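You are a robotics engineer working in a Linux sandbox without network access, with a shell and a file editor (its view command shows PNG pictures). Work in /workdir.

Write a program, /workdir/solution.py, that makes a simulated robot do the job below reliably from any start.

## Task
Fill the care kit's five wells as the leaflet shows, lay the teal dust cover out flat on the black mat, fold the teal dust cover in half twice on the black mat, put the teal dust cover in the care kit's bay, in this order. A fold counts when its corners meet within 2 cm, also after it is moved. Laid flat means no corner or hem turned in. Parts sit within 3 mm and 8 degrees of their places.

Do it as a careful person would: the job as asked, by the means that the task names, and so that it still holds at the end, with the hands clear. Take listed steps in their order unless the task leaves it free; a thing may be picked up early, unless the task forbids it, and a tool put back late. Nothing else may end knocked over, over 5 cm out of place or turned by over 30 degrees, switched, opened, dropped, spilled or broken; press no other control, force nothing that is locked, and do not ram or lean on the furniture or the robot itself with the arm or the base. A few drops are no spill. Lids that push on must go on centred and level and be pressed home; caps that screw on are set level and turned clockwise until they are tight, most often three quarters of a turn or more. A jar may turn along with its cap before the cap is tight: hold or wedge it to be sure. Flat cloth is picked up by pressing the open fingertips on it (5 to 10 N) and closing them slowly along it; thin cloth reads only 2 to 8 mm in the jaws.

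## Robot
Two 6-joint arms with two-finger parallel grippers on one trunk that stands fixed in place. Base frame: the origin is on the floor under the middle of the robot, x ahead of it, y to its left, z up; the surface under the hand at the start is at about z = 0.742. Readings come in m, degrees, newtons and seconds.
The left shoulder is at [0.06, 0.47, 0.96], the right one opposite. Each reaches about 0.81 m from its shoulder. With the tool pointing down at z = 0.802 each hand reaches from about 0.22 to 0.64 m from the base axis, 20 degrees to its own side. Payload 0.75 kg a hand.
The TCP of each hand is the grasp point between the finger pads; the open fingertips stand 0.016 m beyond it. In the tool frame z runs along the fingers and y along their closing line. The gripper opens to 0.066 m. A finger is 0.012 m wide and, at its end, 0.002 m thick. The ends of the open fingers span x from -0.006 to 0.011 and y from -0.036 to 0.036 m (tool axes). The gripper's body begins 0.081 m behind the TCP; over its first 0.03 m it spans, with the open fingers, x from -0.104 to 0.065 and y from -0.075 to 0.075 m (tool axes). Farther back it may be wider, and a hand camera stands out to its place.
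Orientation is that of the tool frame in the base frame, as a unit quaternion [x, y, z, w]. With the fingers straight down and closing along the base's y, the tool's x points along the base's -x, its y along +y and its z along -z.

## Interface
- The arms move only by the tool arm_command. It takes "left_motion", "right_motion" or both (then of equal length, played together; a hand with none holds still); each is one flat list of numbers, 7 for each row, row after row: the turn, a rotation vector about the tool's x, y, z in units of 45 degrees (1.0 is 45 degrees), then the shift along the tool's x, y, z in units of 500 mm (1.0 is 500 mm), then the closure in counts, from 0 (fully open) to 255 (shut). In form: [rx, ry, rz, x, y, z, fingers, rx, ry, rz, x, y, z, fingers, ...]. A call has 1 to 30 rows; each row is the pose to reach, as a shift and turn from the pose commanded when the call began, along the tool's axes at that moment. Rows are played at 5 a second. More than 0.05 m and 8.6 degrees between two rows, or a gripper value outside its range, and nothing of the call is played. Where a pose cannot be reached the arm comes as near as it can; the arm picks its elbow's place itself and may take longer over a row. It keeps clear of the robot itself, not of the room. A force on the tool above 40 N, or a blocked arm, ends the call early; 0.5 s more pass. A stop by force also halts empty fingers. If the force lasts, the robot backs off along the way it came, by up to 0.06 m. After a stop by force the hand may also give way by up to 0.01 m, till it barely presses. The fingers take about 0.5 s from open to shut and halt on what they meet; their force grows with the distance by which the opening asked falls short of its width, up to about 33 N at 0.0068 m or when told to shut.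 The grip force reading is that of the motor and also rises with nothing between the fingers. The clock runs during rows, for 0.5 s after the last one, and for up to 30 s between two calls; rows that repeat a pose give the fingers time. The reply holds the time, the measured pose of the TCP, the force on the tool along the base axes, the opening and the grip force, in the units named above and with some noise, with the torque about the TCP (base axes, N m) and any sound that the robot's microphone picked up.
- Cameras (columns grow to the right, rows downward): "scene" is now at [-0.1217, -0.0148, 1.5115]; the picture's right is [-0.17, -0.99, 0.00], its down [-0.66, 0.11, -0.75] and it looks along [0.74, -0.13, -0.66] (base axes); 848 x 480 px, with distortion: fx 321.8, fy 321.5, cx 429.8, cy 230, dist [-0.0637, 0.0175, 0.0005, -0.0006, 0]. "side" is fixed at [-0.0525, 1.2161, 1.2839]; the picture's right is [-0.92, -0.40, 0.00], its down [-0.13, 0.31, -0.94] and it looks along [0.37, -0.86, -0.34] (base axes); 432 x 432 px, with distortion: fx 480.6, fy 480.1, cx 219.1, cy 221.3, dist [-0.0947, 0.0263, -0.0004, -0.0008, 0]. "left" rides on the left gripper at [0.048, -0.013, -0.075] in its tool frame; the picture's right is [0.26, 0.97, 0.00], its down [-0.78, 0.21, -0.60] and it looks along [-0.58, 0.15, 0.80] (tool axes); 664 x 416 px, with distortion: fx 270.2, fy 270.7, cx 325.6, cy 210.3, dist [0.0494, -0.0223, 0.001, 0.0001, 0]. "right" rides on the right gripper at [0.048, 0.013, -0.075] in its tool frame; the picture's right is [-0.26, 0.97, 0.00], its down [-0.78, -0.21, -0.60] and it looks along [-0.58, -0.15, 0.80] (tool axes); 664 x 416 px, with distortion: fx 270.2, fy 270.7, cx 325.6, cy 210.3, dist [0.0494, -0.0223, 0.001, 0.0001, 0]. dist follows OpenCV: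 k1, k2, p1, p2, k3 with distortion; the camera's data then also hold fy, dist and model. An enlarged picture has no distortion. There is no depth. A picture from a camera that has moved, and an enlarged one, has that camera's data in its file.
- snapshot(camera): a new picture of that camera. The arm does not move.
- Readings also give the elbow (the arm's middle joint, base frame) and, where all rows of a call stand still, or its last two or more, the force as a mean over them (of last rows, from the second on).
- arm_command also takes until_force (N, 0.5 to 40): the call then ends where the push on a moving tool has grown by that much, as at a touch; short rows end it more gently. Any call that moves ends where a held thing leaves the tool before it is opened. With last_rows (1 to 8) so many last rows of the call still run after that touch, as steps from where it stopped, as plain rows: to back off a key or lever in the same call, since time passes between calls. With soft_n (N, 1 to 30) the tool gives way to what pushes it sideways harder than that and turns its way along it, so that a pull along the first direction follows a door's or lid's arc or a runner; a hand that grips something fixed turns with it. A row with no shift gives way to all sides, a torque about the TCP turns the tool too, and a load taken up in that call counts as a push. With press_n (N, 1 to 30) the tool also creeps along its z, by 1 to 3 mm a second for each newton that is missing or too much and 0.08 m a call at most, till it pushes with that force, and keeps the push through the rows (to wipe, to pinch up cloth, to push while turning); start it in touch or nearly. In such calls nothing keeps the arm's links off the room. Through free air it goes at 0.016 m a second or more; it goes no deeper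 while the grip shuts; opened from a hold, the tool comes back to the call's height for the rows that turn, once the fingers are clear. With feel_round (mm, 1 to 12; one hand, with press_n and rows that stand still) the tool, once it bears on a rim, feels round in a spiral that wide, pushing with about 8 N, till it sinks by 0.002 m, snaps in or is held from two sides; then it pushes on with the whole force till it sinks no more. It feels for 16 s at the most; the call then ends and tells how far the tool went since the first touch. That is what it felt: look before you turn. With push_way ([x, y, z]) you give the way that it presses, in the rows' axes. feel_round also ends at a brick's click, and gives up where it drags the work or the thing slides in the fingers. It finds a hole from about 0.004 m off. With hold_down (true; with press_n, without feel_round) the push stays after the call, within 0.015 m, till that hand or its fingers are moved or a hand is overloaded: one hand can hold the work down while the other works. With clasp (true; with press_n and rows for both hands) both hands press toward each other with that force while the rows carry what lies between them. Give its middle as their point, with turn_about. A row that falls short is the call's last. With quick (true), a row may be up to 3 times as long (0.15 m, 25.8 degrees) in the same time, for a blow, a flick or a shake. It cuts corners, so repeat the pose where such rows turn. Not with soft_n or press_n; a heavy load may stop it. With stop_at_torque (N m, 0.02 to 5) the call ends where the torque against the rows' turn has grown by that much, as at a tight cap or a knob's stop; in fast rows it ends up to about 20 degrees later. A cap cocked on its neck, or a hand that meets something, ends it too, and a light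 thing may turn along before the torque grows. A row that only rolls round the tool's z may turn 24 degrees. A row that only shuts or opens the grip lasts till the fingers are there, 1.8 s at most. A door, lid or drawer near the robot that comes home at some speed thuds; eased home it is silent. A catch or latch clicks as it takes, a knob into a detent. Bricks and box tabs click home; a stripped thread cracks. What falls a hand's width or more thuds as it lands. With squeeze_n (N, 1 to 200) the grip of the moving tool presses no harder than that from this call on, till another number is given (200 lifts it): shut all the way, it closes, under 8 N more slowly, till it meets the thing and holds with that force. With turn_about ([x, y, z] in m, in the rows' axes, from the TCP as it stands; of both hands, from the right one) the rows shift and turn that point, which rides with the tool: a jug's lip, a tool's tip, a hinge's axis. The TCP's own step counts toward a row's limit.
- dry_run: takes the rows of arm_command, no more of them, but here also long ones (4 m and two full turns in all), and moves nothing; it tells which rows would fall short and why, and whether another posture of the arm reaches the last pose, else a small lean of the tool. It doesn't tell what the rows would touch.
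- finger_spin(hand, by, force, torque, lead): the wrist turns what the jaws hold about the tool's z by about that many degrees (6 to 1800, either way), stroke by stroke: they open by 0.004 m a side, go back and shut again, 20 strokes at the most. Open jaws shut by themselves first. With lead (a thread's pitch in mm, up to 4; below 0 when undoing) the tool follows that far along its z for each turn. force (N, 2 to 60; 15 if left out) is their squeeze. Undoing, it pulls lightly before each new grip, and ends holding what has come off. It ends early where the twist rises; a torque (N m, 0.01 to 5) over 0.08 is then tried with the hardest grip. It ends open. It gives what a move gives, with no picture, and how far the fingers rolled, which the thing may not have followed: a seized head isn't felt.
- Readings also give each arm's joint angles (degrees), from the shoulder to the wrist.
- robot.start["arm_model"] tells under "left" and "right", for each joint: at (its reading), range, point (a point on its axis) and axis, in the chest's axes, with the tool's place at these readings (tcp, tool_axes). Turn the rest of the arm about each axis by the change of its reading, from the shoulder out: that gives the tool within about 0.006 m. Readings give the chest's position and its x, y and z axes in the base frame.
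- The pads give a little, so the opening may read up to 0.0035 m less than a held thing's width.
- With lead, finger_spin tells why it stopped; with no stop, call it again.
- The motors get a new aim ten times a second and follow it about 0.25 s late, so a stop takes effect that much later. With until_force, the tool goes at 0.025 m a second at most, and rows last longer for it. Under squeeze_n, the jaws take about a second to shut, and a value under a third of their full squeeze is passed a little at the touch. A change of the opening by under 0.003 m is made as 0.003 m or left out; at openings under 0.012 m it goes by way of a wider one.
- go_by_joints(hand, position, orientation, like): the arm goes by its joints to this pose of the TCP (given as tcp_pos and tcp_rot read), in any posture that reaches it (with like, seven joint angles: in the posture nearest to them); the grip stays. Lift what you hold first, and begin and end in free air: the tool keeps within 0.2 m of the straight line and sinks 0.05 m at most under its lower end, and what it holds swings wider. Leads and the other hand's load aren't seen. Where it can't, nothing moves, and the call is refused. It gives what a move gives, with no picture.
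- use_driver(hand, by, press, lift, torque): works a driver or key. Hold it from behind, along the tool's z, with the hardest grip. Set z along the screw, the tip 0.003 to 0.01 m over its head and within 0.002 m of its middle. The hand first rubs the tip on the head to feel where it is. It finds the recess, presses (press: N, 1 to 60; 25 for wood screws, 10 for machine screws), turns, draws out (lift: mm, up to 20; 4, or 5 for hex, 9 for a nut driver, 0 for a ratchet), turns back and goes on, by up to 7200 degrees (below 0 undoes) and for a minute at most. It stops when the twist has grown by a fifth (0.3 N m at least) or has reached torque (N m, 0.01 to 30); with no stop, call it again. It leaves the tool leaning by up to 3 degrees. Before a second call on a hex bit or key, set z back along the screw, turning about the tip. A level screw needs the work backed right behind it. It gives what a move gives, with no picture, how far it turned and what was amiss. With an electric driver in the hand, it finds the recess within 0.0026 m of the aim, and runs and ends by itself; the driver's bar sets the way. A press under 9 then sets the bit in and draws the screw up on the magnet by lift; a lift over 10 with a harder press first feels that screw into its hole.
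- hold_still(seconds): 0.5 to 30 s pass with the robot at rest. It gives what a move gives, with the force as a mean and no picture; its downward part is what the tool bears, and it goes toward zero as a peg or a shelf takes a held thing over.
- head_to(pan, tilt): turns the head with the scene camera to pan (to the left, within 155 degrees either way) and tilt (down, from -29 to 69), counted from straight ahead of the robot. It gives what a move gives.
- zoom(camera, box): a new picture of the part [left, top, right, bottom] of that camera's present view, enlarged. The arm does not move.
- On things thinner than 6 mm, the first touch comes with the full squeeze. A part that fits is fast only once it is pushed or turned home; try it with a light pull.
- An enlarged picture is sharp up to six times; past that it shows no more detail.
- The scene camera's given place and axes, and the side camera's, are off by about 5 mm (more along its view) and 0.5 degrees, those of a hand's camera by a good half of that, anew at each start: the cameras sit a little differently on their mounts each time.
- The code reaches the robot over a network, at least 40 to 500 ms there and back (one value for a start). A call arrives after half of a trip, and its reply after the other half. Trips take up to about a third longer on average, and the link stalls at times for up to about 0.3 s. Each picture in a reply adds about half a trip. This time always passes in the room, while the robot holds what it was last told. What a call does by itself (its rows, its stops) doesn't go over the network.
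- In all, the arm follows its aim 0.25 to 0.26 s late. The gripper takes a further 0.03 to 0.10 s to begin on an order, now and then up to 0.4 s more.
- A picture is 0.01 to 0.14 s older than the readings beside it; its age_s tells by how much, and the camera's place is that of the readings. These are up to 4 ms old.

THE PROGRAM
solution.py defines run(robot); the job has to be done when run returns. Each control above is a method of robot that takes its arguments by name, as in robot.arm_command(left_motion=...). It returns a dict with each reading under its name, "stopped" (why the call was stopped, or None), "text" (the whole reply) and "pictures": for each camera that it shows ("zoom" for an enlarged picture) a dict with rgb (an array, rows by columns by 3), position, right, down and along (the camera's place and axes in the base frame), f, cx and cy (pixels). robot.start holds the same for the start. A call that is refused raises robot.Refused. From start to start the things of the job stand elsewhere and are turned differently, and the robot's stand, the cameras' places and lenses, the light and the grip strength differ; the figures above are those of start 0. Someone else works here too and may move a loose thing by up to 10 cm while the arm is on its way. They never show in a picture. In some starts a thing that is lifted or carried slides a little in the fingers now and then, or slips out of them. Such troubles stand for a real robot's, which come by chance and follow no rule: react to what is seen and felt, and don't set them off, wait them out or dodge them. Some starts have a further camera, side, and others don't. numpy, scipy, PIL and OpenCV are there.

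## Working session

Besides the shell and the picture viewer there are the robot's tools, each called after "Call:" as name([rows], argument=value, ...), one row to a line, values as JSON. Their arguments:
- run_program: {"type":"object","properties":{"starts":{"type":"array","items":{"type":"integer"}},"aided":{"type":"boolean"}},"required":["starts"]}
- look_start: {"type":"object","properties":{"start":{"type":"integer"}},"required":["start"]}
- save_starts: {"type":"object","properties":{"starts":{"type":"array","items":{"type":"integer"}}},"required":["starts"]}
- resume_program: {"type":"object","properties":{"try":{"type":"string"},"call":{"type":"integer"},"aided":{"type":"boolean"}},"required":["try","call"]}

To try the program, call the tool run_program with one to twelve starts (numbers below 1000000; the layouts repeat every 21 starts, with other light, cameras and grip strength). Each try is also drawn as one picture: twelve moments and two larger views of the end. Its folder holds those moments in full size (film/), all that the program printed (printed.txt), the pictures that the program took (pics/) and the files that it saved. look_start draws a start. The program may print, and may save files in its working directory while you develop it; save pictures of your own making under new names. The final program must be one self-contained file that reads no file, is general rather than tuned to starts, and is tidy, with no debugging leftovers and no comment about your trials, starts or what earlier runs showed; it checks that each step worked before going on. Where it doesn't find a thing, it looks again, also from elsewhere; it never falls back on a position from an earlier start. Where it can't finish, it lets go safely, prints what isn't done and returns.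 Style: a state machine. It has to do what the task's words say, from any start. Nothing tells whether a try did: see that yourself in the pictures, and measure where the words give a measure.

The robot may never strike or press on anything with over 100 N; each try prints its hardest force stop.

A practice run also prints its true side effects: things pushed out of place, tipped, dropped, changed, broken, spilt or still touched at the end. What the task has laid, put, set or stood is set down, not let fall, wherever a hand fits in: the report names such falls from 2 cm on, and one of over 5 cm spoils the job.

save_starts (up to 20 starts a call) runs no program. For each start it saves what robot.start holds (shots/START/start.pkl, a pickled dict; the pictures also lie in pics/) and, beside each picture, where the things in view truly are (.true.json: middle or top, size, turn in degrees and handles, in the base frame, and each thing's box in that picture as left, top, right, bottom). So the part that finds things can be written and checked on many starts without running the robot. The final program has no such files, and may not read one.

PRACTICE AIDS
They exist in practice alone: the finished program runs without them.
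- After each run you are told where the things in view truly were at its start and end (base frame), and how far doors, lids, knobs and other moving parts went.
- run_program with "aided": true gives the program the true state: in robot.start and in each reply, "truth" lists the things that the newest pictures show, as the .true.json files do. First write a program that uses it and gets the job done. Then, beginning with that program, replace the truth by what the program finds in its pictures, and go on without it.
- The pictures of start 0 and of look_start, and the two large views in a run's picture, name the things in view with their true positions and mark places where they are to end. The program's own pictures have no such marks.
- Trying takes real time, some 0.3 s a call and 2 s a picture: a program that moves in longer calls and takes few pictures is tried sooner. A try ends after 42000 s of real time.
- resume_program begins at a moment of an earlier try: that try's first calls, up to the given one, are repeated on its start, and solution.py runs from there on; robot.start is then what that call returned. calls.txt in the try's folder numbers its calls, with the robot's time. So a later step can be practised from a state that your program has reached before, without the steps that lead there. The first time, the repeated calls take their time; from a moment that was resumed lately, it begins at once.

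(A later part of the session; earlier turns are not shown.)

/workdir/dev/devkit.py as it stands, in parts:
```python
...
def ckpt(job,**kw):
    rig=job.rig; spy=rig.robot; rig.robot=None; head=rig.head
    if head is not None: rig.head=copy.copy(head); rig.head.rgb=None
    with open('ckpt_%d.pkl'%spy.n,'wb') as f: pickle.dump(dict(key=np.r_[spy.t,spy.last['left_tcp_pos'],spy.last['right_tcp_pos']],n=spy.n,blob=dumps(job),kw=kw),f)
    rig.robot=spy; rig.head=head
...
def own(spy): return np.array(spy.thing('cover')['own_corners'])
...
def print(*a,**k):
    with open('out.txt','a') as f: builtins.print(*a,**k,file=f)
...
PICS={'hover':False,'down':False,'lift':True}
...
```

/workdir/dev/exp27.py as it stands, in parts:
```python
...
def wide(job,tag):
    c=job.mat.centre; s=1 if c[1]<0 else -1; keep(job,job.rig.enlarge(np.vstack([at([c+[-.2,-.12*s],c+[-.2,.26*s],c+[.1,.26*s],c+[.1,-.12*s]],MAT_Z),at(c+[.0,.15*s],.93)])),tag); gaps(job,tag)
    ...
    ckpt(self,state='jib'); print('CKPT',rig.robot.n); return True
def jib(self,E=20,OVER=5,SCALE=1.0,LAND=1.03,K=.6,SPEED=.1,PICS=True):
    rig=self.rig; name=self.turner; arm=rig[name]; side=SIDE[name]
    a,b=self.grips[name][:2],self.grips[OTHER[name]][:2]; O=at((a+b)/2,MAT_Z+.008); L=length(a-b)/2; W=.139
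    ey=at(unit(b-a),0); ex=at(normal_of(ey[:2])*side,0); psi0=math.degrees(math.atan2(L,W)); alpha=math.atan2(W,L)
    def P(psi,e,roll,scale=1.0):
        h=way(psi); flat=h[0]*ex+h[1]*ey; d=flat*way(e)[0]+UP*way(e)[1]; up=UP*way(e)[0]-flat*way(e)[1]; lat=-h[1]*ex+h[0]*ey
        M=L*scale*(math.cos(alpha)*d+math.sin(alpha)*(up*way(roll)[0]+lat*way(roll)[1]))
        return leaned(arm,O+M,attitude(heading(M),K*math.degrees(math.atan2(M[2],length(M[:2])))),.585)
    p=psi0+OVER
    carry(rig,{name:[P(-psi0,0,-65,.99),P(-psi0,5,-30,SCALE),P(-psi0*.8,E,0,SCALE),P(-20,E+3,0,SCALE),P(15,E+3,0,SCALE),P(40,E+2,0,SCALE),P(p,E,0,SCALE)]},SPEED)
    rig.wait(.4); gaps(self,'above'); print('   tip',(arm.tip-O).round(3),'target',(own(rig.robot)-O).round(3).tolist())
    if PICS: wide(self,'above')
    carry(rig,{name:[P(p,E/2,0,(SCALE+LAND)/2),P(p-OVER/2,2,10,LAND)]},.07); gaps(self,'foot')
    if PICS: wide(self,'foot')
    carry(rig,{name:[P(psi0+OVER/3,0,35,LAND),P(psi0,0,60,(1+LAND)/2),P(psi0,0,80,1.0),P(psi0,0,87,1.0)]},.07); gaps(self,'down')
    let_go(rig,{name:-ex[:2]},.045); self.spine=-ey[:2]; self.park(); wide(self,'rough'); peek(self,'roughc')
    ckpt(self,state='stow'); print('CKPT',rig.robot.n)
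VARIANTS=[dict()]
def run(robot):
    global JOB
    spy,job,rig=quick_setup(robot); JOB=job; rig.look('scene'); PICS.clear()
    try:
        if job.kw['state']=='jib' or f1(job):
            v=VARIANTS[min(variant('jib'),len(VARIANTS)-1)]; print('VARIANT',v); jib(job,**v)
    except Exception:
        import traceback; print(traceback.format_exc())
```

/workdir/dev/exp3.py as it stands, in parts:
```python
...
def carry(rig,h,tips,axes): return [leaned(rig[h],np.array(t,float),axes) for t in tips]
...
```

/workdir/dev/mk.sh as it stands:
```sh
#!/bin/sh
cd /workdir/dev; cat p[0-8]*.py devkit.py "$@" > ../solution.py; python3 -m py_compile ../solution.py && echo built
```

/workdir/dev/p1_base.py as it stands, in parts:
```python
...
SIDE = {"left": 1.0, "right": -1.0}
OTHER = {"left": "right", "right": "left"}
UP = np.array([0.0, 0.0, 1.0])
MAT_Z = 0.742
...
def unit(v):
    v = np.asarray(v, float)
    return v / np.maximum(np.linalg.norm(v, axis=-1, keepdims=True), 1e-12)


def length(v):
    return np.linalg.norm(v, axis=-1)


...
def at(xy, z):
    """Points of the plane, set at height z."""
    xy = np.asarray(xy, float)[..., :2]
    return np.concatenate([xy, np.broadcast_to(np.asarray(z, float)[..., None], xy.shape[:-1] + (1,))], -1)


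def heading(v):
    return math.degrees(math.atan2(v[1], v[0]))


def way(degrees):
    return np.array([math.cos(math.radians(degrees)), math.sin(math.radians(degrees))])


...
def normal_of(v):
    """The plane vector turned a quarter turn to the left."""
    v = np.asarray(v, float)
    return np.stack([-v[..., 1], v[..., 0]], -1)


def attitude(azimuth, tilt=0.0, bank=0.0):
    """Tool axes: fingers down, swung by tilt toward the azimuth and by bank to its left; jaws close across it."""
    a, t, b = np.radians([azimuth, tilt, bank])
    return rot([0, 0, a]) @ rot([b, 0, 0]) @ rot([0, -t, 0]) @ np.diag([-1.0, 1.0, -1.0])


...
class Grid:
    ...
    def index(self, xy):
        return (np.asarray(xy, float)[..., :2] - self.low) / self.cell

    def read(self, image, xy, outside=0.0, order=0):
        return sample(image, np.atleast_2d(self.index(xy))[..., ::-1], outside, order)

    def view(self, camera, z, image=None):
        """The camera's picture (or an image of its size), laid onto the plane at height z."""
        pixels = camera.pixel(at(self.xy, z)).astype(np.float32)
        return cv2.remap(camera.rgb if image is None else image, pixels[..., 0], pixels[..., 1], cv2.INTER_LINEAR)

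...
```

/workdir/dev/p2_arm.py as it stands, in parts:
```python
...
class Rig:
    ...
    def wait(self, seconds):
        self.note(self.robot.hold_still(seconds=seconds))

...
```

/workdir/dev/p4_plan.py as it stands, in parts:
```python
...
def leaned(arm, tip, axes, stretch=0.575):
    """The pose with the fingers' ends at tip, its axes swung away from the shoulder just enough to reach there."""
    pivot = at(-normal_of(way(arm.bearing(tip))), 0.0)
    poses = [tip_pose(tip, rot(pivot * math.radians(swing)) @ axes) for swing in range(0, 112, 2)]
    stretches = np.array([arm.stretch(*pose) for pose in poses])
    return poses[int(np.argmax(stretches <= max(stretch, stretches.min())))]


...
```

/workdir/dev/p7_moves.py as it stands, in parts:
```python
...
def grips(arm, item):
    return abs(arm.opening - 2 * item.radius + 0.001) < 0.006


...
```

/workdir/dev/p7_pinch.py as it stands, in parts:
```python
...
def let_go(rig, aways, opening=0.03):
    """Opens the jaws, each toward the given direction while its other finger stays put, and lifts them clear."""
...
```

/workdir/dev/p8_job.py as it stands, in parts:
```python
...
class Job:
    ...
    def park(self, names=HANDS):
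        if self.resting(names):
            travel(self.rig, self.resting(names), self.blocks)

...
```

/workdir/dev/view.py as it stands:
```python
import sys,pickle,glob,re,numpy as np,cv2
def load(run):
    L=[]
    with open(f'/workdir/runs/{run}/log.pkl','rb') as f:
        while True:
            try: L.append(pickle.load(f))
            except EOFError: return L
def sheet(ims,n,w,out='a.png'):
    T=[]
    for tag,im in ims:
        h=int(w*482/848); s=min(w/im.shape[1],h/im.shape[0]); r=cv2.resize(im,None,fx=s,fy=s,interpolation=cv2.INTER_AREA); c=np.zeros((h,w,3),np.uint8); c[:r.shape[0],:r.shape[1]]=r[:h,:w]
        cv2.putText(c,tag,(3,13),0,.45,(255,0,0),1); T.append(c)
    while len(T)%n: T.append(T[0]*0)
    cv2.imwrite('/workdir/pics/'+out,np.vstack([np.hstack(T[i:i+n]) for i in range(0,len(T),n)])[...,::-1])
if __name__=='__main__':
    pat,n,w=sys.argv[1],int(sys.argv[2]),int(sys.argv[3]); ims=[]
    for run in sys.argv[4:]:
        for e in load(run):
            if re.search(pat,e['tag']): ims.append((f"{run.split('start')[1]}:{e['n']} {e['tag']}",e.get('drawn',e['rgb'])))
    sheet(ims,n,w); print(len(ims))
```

View /workdir/pics/a.png

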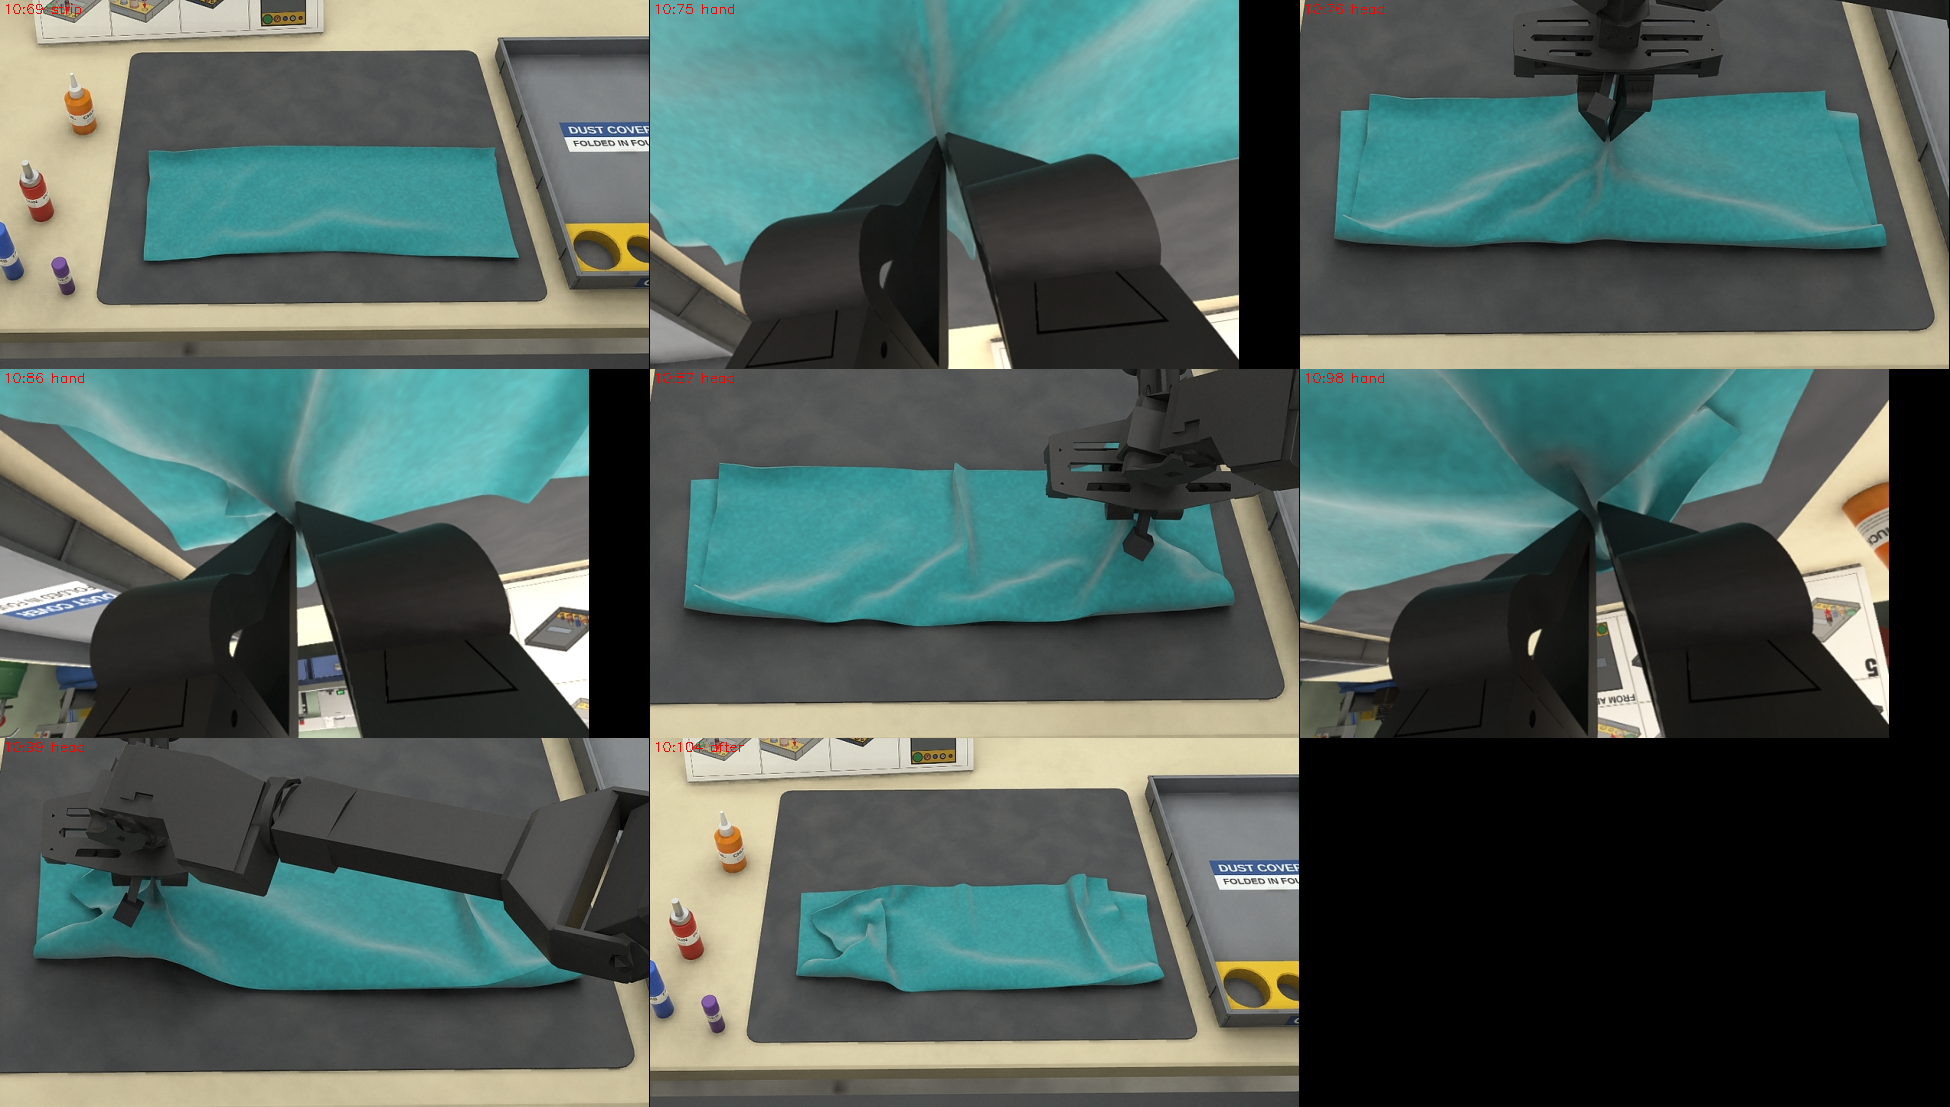

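```bash
cd /workdir/dev; python3 - <<'E'
s=open('exp27.py').read()
a=s.index('def jib('); b=s.index('def run(')
s=s[:a]+'''def jib(self,UPS,DOWNS,SPEED=.11,PICS=True):
    rig=self.rig; name=self.turner; arm=rig[name]; side=SIDE[name]
    a,b=self.grips[name][:2],self.grips[OTHER[name]][:2]; O=at((a+b)/2,MAT_Z); L=length(a-b)/2
    ey=at(unit(b-a),0); ex=at(normal_of(ey[:2])*side,0); print('L',L,'O',O)
    def P(x,y,z,yaw,tilt=0):
        h=way(yaw); return leaned(arm,O+x*ex+y*L/.2*ey+z*UP,attitude(heading(h[0]*ex+h[1]*ey),tilt),.585)
    def show(tag):
        C=own(rig.robot)-O; F=np.array([ex,ey,UP]); print('  %-6s tip'%tag,(F@(arm.tip-O)*1e3).round().astype(int),'corners',(C@F.T*1e3).round().astype(int).tolist())
    carry(rig,{name:[P(*w) for w in UPS]},SPEED); rig.wait(.5); show('above')
    if PICS: wide(self,'above')
    for part in DOWNS: carry(rig,{name:[P(*w) for w in part]},.07); show('down')
    let_go(rig,{name:-ex[:2]},.045); self.spine=-ey[:2]; self.park(); wide(self,'rough')
    ckpt(self,state='stow'); print('CKPT',rig.robot.n)
RISE=[(.05,-.185,.06,-75),(.095,-.11,.135,-45),(.115,0,.165,0)]
VARIANTS=[dict(UPS=RISE+[(.135,.1,.17,35,10),(.16,.175,.165,50,20)],DOWNS=[[(.155,.18,.135,55,20),(.13,.19,.11,65,15)],[(.07,.2,.07,80,10),(.02,.203,.03,90),(0,.2,.013,90)]]),
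 dict(UPS=RISE+[(.14,.1,.17,35),(.18,.19,.165,55)],DOWNS=[[(.175,.2,.135,65),(.14,.21,.11,75)],[(.07,.215,.07,90),(.02,.21,.03,95),(0,.2,.013,90)]]),
 dict(UPS=RISE+[(.14,.1,.16,35,20),(.15,.17,.14,55,35)],DOWNS=[[(.135,.19,.115,65,35),(.10,.21,.09,80,30)],[(.05,.225,.06,100,25),(.01,.22,.03,110,15),(0,.2,.013,90)]])]
'''+s[b:]
open('exp27.py','w').write(s)
E
rmdir cache/var_jib_*; ./mk.sh exp27.py; for v in 0 1 2; do VAR=$v python3 dry.py 043_start10 62 '039_start10:inspect#4[56]' 2>&1 | tail -7 | head -5 | cut -c1-100; done
```

```text
built
CKPT 9
sim t 25 calls 9 gap 29 between 100 minq5 0.66
{'left': array([-28., -15., 106.,  -1.,  88.,   1.]), 'right': array([-31., -15., 106.,  -1.,  89., 
       [-0.4963,  0.8681,  0.0007],
       [ 0.0037,  0.0029, -1.    ]])), 'right': (array([ 0.3024, -0.6099,  1.0602]), array([[-0.866 
CKPT 9
sim t 25 calls 9 gap 30 between 100 minq5 0.53
{'left': array([-28., -15., 106.,  -1.,  88.,   1.]), 'right': array([-31., -15., 106.,  -1.,  89., 
       [-0.4963,  0.8681,  0.0007],
       [ 0.0037,  0.0029, -1.    ]])), 'right': (array([ 0.3024, -0.6099,  1.0602]), array([[-0.866 
CKPT 9
sim t 25 calls 9 gap 30 between 100 minq5 0.66
{'left': array([-28., -15., 106.,  -1.,  88.,   1.]), 'right': array([-31., -15., 106.,  -1.,  89., 
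       [-0.4963,  0.8681,  0.0007],
       [ 0.0037,  0.0029, -1.    ]])), 'right': (array([ 0.3024, -0.6099,  1.0602]), array([[-0.866 
```

Call:
resume_program(try="043_start10", call=62, aided=true)

```text
start 10: the program ran to its end; ended at 188 s after 12 calls; force stops 0; side effects: none; picture: runs/044_start10/film.png
truly, at the start (base frame, m): small grease tub middle [0.395, 0.421, 0.764], turned -59.0 degrees; oil dropper bottle middle [0.548, 0.208, 0.789], turned -84.0 degrees; spare tap tube middle [0.321, 0.266, 0.784], turned -54.0 degrees; push grease gun middle [0.402, 0.249, 0.789], turned 126.0 degrees; fuse vial middle [0.3, 0.203, 0.768], turned -14.0 degrees; teal dust cover middle [0.534, -0.094, 0.767], its own corners [[0.539, -0.053, 0.748], [0.649, -0.088, 0.743], [0.49, -0.056, 0.779], [0.368, -0.116, 0.743]], 20% lying open; black mat top [0.48, -0.08, 0.742], turned -90.0 degrees; care kit's bay top [0.515, -0.475, 0.744], turned -90.0 degrees; care kit case middle [0.482, -0.475, 0.757], turned -90.0 degrees
truly, at the end (base frame, m): small grease tub middle [0.395, 0.421, 0.764], turned -59.0 degrees; oil dropper bottle middle [0.541, 0.218, 0.789], turned -85.0 degrees; spare tap tube middle [0.321, 0.266, 0.784], turned -54.0 degrees; push grease gun middle [0.402, 0.249, 0.789], turned 126.0 degrees; fuse vial middle [0.3, 0.203, 0.768], turned -14.0 degrees; teal dust cover middle [0.421, 0.048, 0.748], its own corners [[0.488, 0.125, 0.743], [0.486, 0.127, 0.744], [0.457, 0.182, 0.744], [0.463, 0.172, 0.748]], 26% lying open; black mat top [0.48, -0.08, 0.742], turned -90.0 degrees; care kit's bay top [0.515, -0.475, 0.744], turned -90.0 degrees; care kit case middle [0.482, -0.475, 0.757], turned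 -90.0 degrees
```

Call:
resume_program(try="043_start10", call=62, aided=true)

```text
start 10: the program ran to its end; ended at 188 s after 12 calls; force stops 0; side effects: none; picture: runs/045_start10/film.png
truly, at the start (base frame, m): small grease tub middle [0.395, 0.421, 0.764], turned -59.0 degrees; oil dropper bottle middle [0.548, 0.208, 0.789], turned -84.0 degrees; spare tap tube middle [0.321, 0.266, 0.784], turned -54.0 degrees; push grease gun middle [0.402, 0.249, 0.789], turned 126.0 degrees; fuse vial middle [0.3, 0.203, 0.768], turned -14.0 degrees; teal dust cover middle [0.534, -0.094, 0.767], its own corners [[0.539, -0.053, 0.748], [0.649, -0.088, 0.743], [0.49, -0.056, 0.779], [0.368, -0.116, 0.743]], 20% lying open; black mat top [0.48, -0.08, 0.742], turned -90.0 degrees; care kit's bay top [0.515, -0.475, 0.744], turned -90.0 degrees; care kit case middle [0.482, -0.475, 0.757], turned -90.0 degrees
truly, at the end (base frame, m): small grease tub middle [0.395, 0.421, 0.764], turned -59.0 degrees; oil dropper bottle middle [0.541, 0.218, 0.789], turned -85.0 degrees; spare tap tube middle [0.321, 0.266, 0.784], turned -54.0 degrees; push grease gun middle [0.402, 0.249, 0.789], turned 126.0 degrees; fuse vial middle [0.3, 0.203, 0.768], turned -14.0 degrees; teal dust cover middle [0.424, 0.056, 0.749], its own corners [[0.488, 0.125, 0.743], [0.486, 0.127, 0.744], [0.449, 0.191, 0.745], [0.456, 0.178, 0.748]], 26% lying open; black mat top [0.48, -0.08, 0.742], turned -90.0 degrees; care kit's bay top [0.515, -0.475, 0.744], turned -90.0 degrees; care kit case middle [0.482, -0.475, 0.757], turned -90.0 degrees
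```

Call:
resume_program(try="043_start10", call=62, aided=true)

```text
start 10: the program ran to its end; ended at 188 s after 12 calls; force stops 0; side effects: none; picture: runs/046_start10/film.png
truly, at the start (base frame, m): small grease tub middle [0.395, 0.421, 0.764], turned -59.0 degrees; oil dropper bottle middle [0.548, 0.208, 0.789], turned -84.0 degrees; spare tap tube middle [0.321, 0.266, 0.784], turned -54.0 degrees; push grease gun middle [0.402, 0.249, 0.789], turned 126.0 degrees; fuse vial middle [0.3, 0.203, 0.768], turned -14.0 degrees; teal dust cover middle [0.534, -0.094, 0.767], its own corners [[0.539, -0.053, 0.748], [0.649, -0.088, 0.743], [0.49, -0.056, 0.779], [0.368, -0.116, 0.743]], 20% lying open; black mat top [0.48, -0.08, 0.742], turned -90.0 degrees; care kit's bay top [0.515, -0.475, 0.744], turned -90.0 degrees; care kit case middle [0.482, -0.475, 0.757], turned -90.0 degrees
truly, at the end (base frame, m): small grease tub middle [0.395, 0.421, 0.764], turned -59.0 degrees; oil dropper bottle middle [0.541, 0.218, 0.789], turned -85.0 degrees; spare tap tube middle [0.321, 0.266, 0.784], turned -54.0 degrees; push grease gun middle [0.402, 0.249, 0.789], turned 126.0 degrees; fuse vial middle [0.3, 0.203, 0.768], turned -14.0 degrees; teal dust cover middle [0.418, 0.039, 0.749], its own corners [[0.488, 0.125, 0.743], [0.453, 0.12, 0.75], [0.46, 0.171, 0.743], [0.472, 0.156, 0.743]], 26% lying open; black mat top [0.48, -0.08, 0.742], turned -90.0 degrees; care kit's bay top [0.515, -0.475, 0.744], turned -90.0 degrees; care kit case middle [0.482, -0.475, 0.757], turned -90.0 degrees
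```

```bash
cd /workdir; D=$(ls -d runs/*|tail -3); for d in $D; do grep -v "off \[" $d/out.txt | grep -v '^VARIANT\|^resumed' | cut -c1-200; done; cd dev; python3 view.py 'above|foot|rough' 2 600 $(for d in $D; do basename $d; done)
```

```text
L 0.20138603058681956 O [ 0.3458 -0.0873  0.742 ]
  above  tip [160 176 162] corners [[143, 211, 1], [138, 211, 18], [206, 236, 50], [223, 223, 53]]
G above     n66 t170 top 0.922 rel [[-34, -10, 1], [-39, -10, 18], [27, 15, 50], [45, 4, 53]] max 95 plan 85 sides [18 77 22 95] w [50.3, 2.0]
  down   tip [130 192 110] corners [[143, 211, 1], [142, 211, 12], [188, 241, 1], [225, 230, 23]]
  down   tip [  1 203  18] corners [[143, 211, 1], [141, 213, 2], [113, 269, 2], [119, 259, 8]]
G rough     n74 t188 top 0.773 rel [[14, -26, 1], [12, -24, 2], [-17, 30, 2], [-11, 20, 6]] max 65 plan 65 sides [ 3 62 12 53] w [50.3, 44.5]
CKPT 74
L 0.20138603058681956 O [ 0.3458 -0.0873  0.742 ]
  above  tip [179 192 162] corners [[143, 211, 1], [138, 211, 18], [192, 243, 42], [216, 235, 44]]
G above     n66 t169 top 0.922 rel [[-29, -14, 1], [-34, -14, 18], [20, 18, 42], [44, 10, 44]] max 88 plan 82 sides [18 67 25 88] w [50.3, 2.0]
  down   tip [138 211 105] corners [[143, 211, 1], [142, 212, 11], [198, 253, 1], [223, 243, 6]]
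  down   tip [ -1 203  19] corners [[143, 211, 1], [141, 213, 1], [105, 278, 3], [113, 265, 7]]
G rough     n74 t187 top 0.779 rel [[18, -30, 1], [16, -28, 2], [-21, 36, 3], [-14, 23, 6]] max 77 plan 77 sides [ 3 74 15 62] w [50.3, 44.5]
CKPT 74
L 0.20138603058681956 O [ 0.3458 -0.0873  0.742 ]
  above  tip [150 172 136] corners [[143, 211, 1], [138, 210, 18], [190, 221, 17], [198, 172, 14]]
G above     n66 t169 top 0.897 rel [[-24, 8, 1], [-29, 7, 18], [22, 18, 17], [31, -32, 14]] max 71 plan 71 sides [18 52 50 69] w [50.3, 2.0]
  down   tip [ 98 210  86] corners [[143, 211, 1], [140, 210, 18], [171, 222, 1], [188, 173, 13]]
  down   tip [ -1 200  12] corners [[143, 211, 1], [105, 207, 8], [113, 258, 1], [125, 243, 2]]
G rough     n74 t187 top 0.774 rel [[20, -18, 1], [-15, -23, 8], [-8, 28, 1], [4, 13, 1]] max 54 plan 54 sides [36 52 19 35] w [50.3, 44.9]
CKPT 74
6
```

View /workdir/pics/a.png

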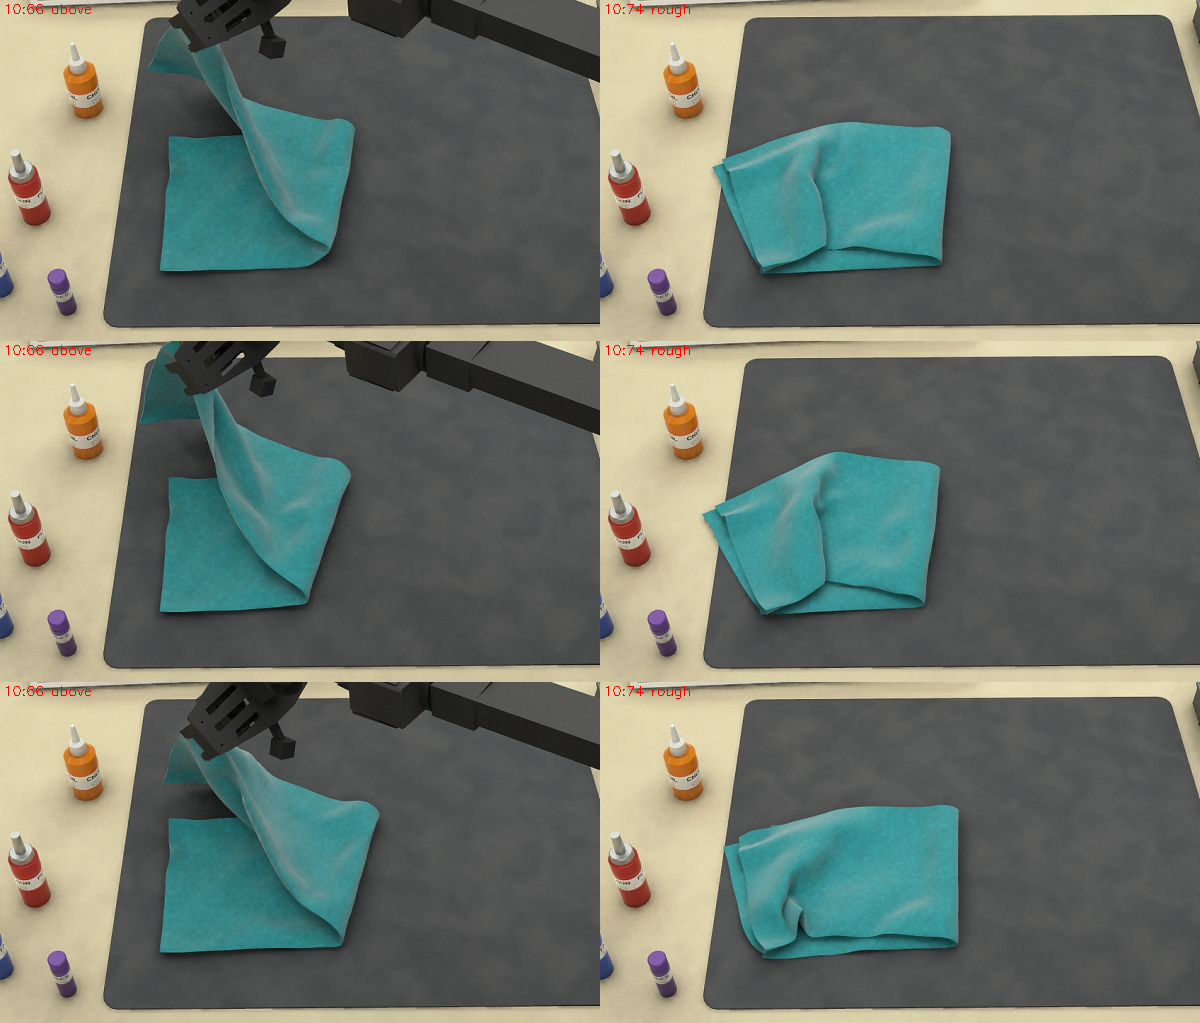

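```bash
cd /workdir/dev; python3 - <<'E'
s=open('exp27.py').read()
a=s.index('RISE=['); b=s.index('def run(')
s=s[:a]+'''RISE=[(.045,-.18,.06,-75,5),(.08,-.11,.135,-45,20),(.1,0,.165,0,30)]
VARIANTS=[dict(UPS=RISE+[(.085,.085,.158,45,35)],DOWNS=[[(.085,.125,.132,60,35),(.07,.16,.1,80,30)],[(.04,.188,.06,105,25),(.01,.199,.03,115,15),(0,.2,.013,95)]]),
 dict(UPS=RISE+[(.1,.1,.16,45,35)],DOWNS=[[(.1,.14,.135,60,35),(.085,.17,.105,75,35)],[(.05,.195,.065,90,30),(.015,.203,.03,95,20),(0,.2,.013,90,5)]]),
 dict(UPS=RISE+[(.06,.09,.165,60,35)],DOWNS=[[(.045,.135,.14,85,40),(.03,.168,.105,105,40)],[(.015,.19,.06,115,30),(.003,.199,.03,115,15),(0,.2,.013,95)]]),
 dict(UPS=RISE+[(.11,.11,.165,45,20)],DOWNS=[[(.115,.15,.135,60,20),(.1,.175,.105,70,15)],[(.06,.193,.065,82,10),(.02,.2,.03,90,5),(0,.2,.013,90,0)]])]
'''+s[b:]
open('exp27.py','w').write(s)
E
rmdir cache/var_jib_*; ./mk.sh exp27.py; for v in 0 1 2 3; do VAR=$v python3 dry.py 043_start10 62 '039_start10:inspect#4[56]' 2>&1 | grep -E 'sim t|Error|Trouble' | cut -c1-100; done
cat > post.sh <<'E'
#!/bin/sh
# post.sh N regex ncols width
cd /workdir; D=$(ls -d runs/*|tail -$1); for d in $D; do echo "## $d"; grep -v "off \[" $d/out.txt | grep -v '^VARIANT\|^resumed\|^L \|^CKPT' | cut -c1-200; done; cd dev; python3 view.py "$2" $3 $4 $(for d in $D; do basename $d; done); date
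E
chmod +x post.sh
```

```text
built
sim t 24 calls 9 gap 34 between 100 minq5 0.58
sim t 24 calls 9 gap 34 between 100 minq5 0.64
sim t 25 calls 9 gap 34 between 100 minq5 0.57
sim t 24 calls 9 gap 34 between 100 minq5 0.68
```

Call:
resume_program(try="043_start10", call=62, aided=true)

```text
start 10: the program ran to its end; ended at 187 s after 12 calls; force stops 0; side effects: none; picture: runs/047_start10/film.png
truly, at the start (base frame, m): small grease tub middle [0.395, 0.421, 0.764], turned -59.0 degrees; oil dropper bottle middle [0.548, 0.208, 0.789], turned -84.0 degrees; spare tap tube middle [0.321, 0.266, 0.784], turned -54.0 degrees; push grease gun middle [0.402, 0.249, 0.789], turned 126.0 degrees; fuse vial middle [0.3, 0.203, 0.768], turned -14.0 degrees; teal dust cover middle [0.534, -0.094, 0.767], its own corners [[0.539, -0.053, 0.748], [0.649, -0.088, 0.743], [0.49, -0.056, 0.779], [0.368, -0.116, 0.743]], 20% lying open; black mat top [0.48, -0.08, 0.742], turned -90.0 degrees; care kit's bay top [0.515, -0.475, 0.744], turned -90.0 degrees; care kit case middle [0.482, -0.475, 0.757], turned -90.0 degrees
truly, at the end (base frame, m): small grease tub middle [0.395, 0.421, 0.764], turned -59.0 degrees; oil dropper bottle middle [0.541, 0.218, 0.789], turned -85.0 degrees; spare tap tube middle [0.321, 0.266, 0.784], turned -54.0 degrees; push grease gun middle [0.402, 0.249, 0.789], turned 126.0 degrees; fuse vial middle [0.3, 0.203, 0.768], turned -14.0 degrees; teal dust cover middle [0.416, 0.023, 0.747], its own corners [[0.488, 0.125, 0.743], [0.488, 0.127, 0.75], [0.472, 0.137, 0.746], [0.477, 0.131, 0.757]], 25% lying open; black mat top [0.48, -0.08, 0.742], turned -90.0 degrees; care kit's bay top [0.515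, -0.475, 0.744], turned -90.0 degrees; care kit case middle [0.482, -0.475, 0.757], turned -90.0 degrees
```

Call:
resume_program(try="043_start10", call=62, aided=true)

```text
start 10: the program ran to its end; ended at 187 s after 12 calls; force stops 0; side effects: none; picture: runs/048_start10/film.png
truly, at the start (base frame, m): small grease tub middle [0.395, 0.421, 0.764], turned -59.0 degrees; oil dropper bottle middle [0.548, 0.208, 0.789], turned -84.0 degrees; spare tap tube middle [0.321, 0.266, 0.784], turned -54.0 degrees; push grease gun middle [0.402, 0.249, 0.789], turned 126.0 degrees; fuse vial middle [0.3, 0.203, 0.768], turned -14.0 degrees; teal dust cover middle [0.534, -0.094, 0.767], its own corners [[0.539, -0.053, 0.748], [0.649, -0.088, 0.743], [0.49, -0.056, 0.779], [0.368, -0.116, 0.743]], 20% lying open; black mat top [0.48, -0.08, 0.742], turned -90.0 degrees; care kit's bay top [0.515, -0.475, 0.744], turned -90.0 degrees; care kit case middle [0.482, -0.475, 0.757], turned -90.0 degrees
truly, at the end (base frame, m): small grease tub middle [0.395, 0.421, 0.764], turned -59.0 degrees; oil dropper bottle middle [0.541, 0.218, 0.789], turned -85.0 degrees; spare tap tube middle [0.321, 0.266, 0.784], turned -54.0 degrees; push grease gun middle [0.402, 0.249, 0.789], turned 126.0 degrees; fuse vial middle [0.3, 0.203, 0.768], turned -14.0 degrees; teal dust cover middle [0.417, 0.023, 0.747], its own corners [[0.488, 0.125, 0.743], [0.486, 0.127, 0.751], [0.46, 0.109, 0.746], [0.478, 0.131, 0.761]], 25% lying open; black mat top [0.48, -0.08, 0.742], turned -90.0 degrees; care kit's bay top [0.515, -0.475, 0.744], turned -90.0 degrees; care kit case middle [0.482, -0.475, 0.757], turned -90.0 degrees
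```

Call:
resume_program(try="043_start10", call=62, aided=true)

```text
start 10: the program ran to its end; ended at 187 s after 12 calls; force stops 0; side effects: none; picture: runs/049_start10/film.png
truly, at the start (base frame, m): small grease tub middle [0.395, 0.421, 0.764], turned -59.0 degrees; oil dropper bottle middle [0.548, 0.208, 0.789], turned -84.0 degrees; spare tap tube middle [0.321, 0.266, 0.784], turned -54.0 degrees; push grease gun middle [0.402, 0.249, 0.789], turned 126.0 degrees; fuse vial middle [0.3, 0.203, 0.768], turned -14.0 degrees; teal dust cover middle [0.534, -0.094, 0.767], its own corners [[0.539, -0.053, 0.748], [0.649, -0.088, 0.743], [0.49, -0.056, 0.779], [0.368, -0.116, 0.743]], 20% lying open; black mat top [0.48, -0.08, 0.742], turned -90.0 degrees; care kit's bay top [0.515, -0.475, 0.744], turned -90.0 degrees; care kit case middle [0.482, -0.475, 0.757], turned -90.0 degrees
truly, at the end (base frame, m): small grease tub middle [0.395, 0.421, 0.764], turned -59.0 degrees; oil dropper bottle middle [0.541, 0.218, 0.789], turned -85.0 degrees; spare tap tube middle [0.321, 0.266, 0.784], turned -54.0 degrees; push grease gun middle [0.402, 0.249, 0.789], turned 126.0 degrees; fuse vial middle [0.3, 0.203, 0.768], turned -14.0 degrees; teal dust cover middle [0.411, 0.02, 0.749], its own corners [[0.488, 0.125, 0.743], [0.483, 0.125, 0.76], [0.397, 0.107, 0.746], [0.438, 0.113, 0.747]], 26% lying open; black mat top [0.48, -0.08, 0.742], turned -90.0 degrees; care kit's bay top [0.515, -0.475, 0.744], turned -90.0 degrees; care kit case middle [0.482, -0.475, 0.757], turned -90.0 degrees
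```

Call:
resume_program(try="043_start10", call=62, aided=true)

```text
start 10: the program ran to its end; ended at 186 s after 12 calls; force stops 0; side effects: none; picture: runs/050_start10/film.png
truly, at the start (base frame, m): small grease tub middle [0.395, 0.421, 0.764], turned -59.0 degrees; oil dropper bottle middle [0.548, 0.208, 0.789], turned -84.0 degrees; spare tap tube middle [0.321, 0.266, 0.784], turned -54.0 degrees; push grease gun middle [0.402, 0.249, 0.789], turned 126.0 degrees; fuse vial middle [0.3, 0.203, 0.768], turned -14.0 degrees; teal dust cover middle [0.534, -0.094, 0.767], its own corners [[0.539, -0.053, 0.748], [0.649, -0.088, 0.743], [0.49, -0.056, 0.779], [0.368, -0.116, 0.743]], 20% lying open; black mat top [0.48, -0.08, 0.742], turned -90.0 degrees; care kit's bay top [0.515, -0.475, 0.744], turned -90.0 degrees; care kit case middle [0.482, -0.475, 0.757], turned -90.0 degrees
truly, at the end (base frame, m): small grease tub middle [0.395, 0.421, 0.764], turned -59.0 degrees; oil dropper bottle middle [0.541, 0.218, 0.789], turned -85.0 degrees; spare tap tube middle [0.321, 0.266, 0.784], turned -54.0 degrees; push grease gun middle [0.402, 0.249, 0.789], turned 126.0 degrees; fuse vial middle [0.3, 0.203, 0.768], turned -14.0 degrees; teal dust cover middle [0.416, 0.023, 0.747], its own corners [[0.488, 0.125, 0.743], [0.486, 0.127, 0.753], [0.46, 0.102, 0.746], [0.476, 0.126, 0.753]], 25% lying open; black mat top [0.48, -0.08, 0.742], turned -90.0 degrees; care kit's bay top [0.515, -0.475, 0.744], turned -90.0 degrees; care kit case middle [0.482, -0.475, 0.757], turned -90.0 degrees
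```

```bash
/workdir/dev/post.sh 4 'above|rough' 4 480
```

```text
## runs/047_start10
  above  tip [ 84  85 154] corners [[143, 211, 1], [138, 210, 18], [127, 147, 37], [141, 137, 41]]
G above     n66 t169 top 0.914 rel [[7, 35, 1], [2, 34, 18], [-13, -30, 36], [3, -39, 41]] max 84 plan 74 sides [18 68 19 84] w [50.3, 2.4]
  down   tip [ 68 160  96] corners [[143, 211, 1], [139, 211, 17], [133, 173, 7], [138, 167, 11]]
  down   tip [  1 200  16] corners [[143, 211, 1], [142, 213, 8], [127, 224, 4], [132, 218, 14]]
G rough     n74 t187 top 0.771 rel [[7, -5, 1], [7, -3, 8], [-9, 7, 4], [-4, 1, 15]] max 20 plan 20 sides [ 7 19 13 19] w [50.3, 45.2]
## runs/048_start10
  above  tip [ 99 100 156] corners [[143, 211, 1], [138, 210, 18], [128, 153, 34], [149, 147, 39]]
G above     n66 t168 top 0.917 rel [[3, 31, 1], [-2, 30, 18], [-12, -27, 34], [10, -33, 39]] max 75 plan 64 sides [18 60 23 75] w [50.3, 2.4]
  down   tip [ 84 169 101] corners [[143, 211, 1], [141, 212, 12], [136, 177, 6], [173, 182, 4]]
  down   tip [  3 200  15] corners [[143, 211, 1], [141, 213, 10], [115, 196, 4], [131, 218, 18]]
G rough     n74 t186 top 0.769 rel [[10, 2, 1], [8, 4, 9], [-18, -14, 4], [0, 8, 19]] max 32 plan 32 sides [ 8 32 32 21] w [50.3, 45.2]
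## runs/049_start10
  above  tip [ 60  90 161] corners [[143, 211, 1], [138, 210, 19], [64, 158, 42], [86, 155, 45]]
G above     n66 t169 top 0.922 rel [[36, 28, 1], [31, 27, 19], [-45, -27, 42], [-22, -29, 45]] max 106 plan 98 sides [19 96 23 92] w [50.3, 2.4]
  down   tip [ 29 167 101] corners [[143, 211, 1], [138, 211, 18], [50, 179, 3], [87, 195, 4]]
  down   tip [ -1 202  16] corners [[143, 211, 1], [138, 211, 18], [52, 194, 5], [93, 200, 5]]
G rough     n74 t187 top 0.771 rel [[37, 8, 1], [32, 8, 18], [-54, -10, 4], [-13, -4, 5]] max 93 plan 93 sides [18 89 41 52] w [50.3, 45.2]
## runs/050_start10
  above  tip [109 110 161] corners [[143, 211, 1], [138, 210, 18], [136, 153, 30], [151, 141, 33]]
G above     n66 t168 top 0.919 rel [[1, 32, 1], [-4, 32, 18], [-7, -26, 29], [9, -38, 33]] max 77 plan 70 sides [18 59 20 77] w [50.3, 2.4]
  down   tip [ 98 175 101] corners [[143, 211, 1], [140, 210, 18], [115, 169, 4], [149, 158, 1]]
  down   tip [  1 199  12] corners [[143, 211, 1], [141, 213, 11], [115, 189, 4], [132, 213, 13]]
G rough     n74 t186 top 0.769 rel [[11, 5, 1], [9, 7, 11], [-17, -18, 4], [-2, 6, 11]] max 37 plan 36 sides [10 37 30 16] w [50.3, 45.2]
8
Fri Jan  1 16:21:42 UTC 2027
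```

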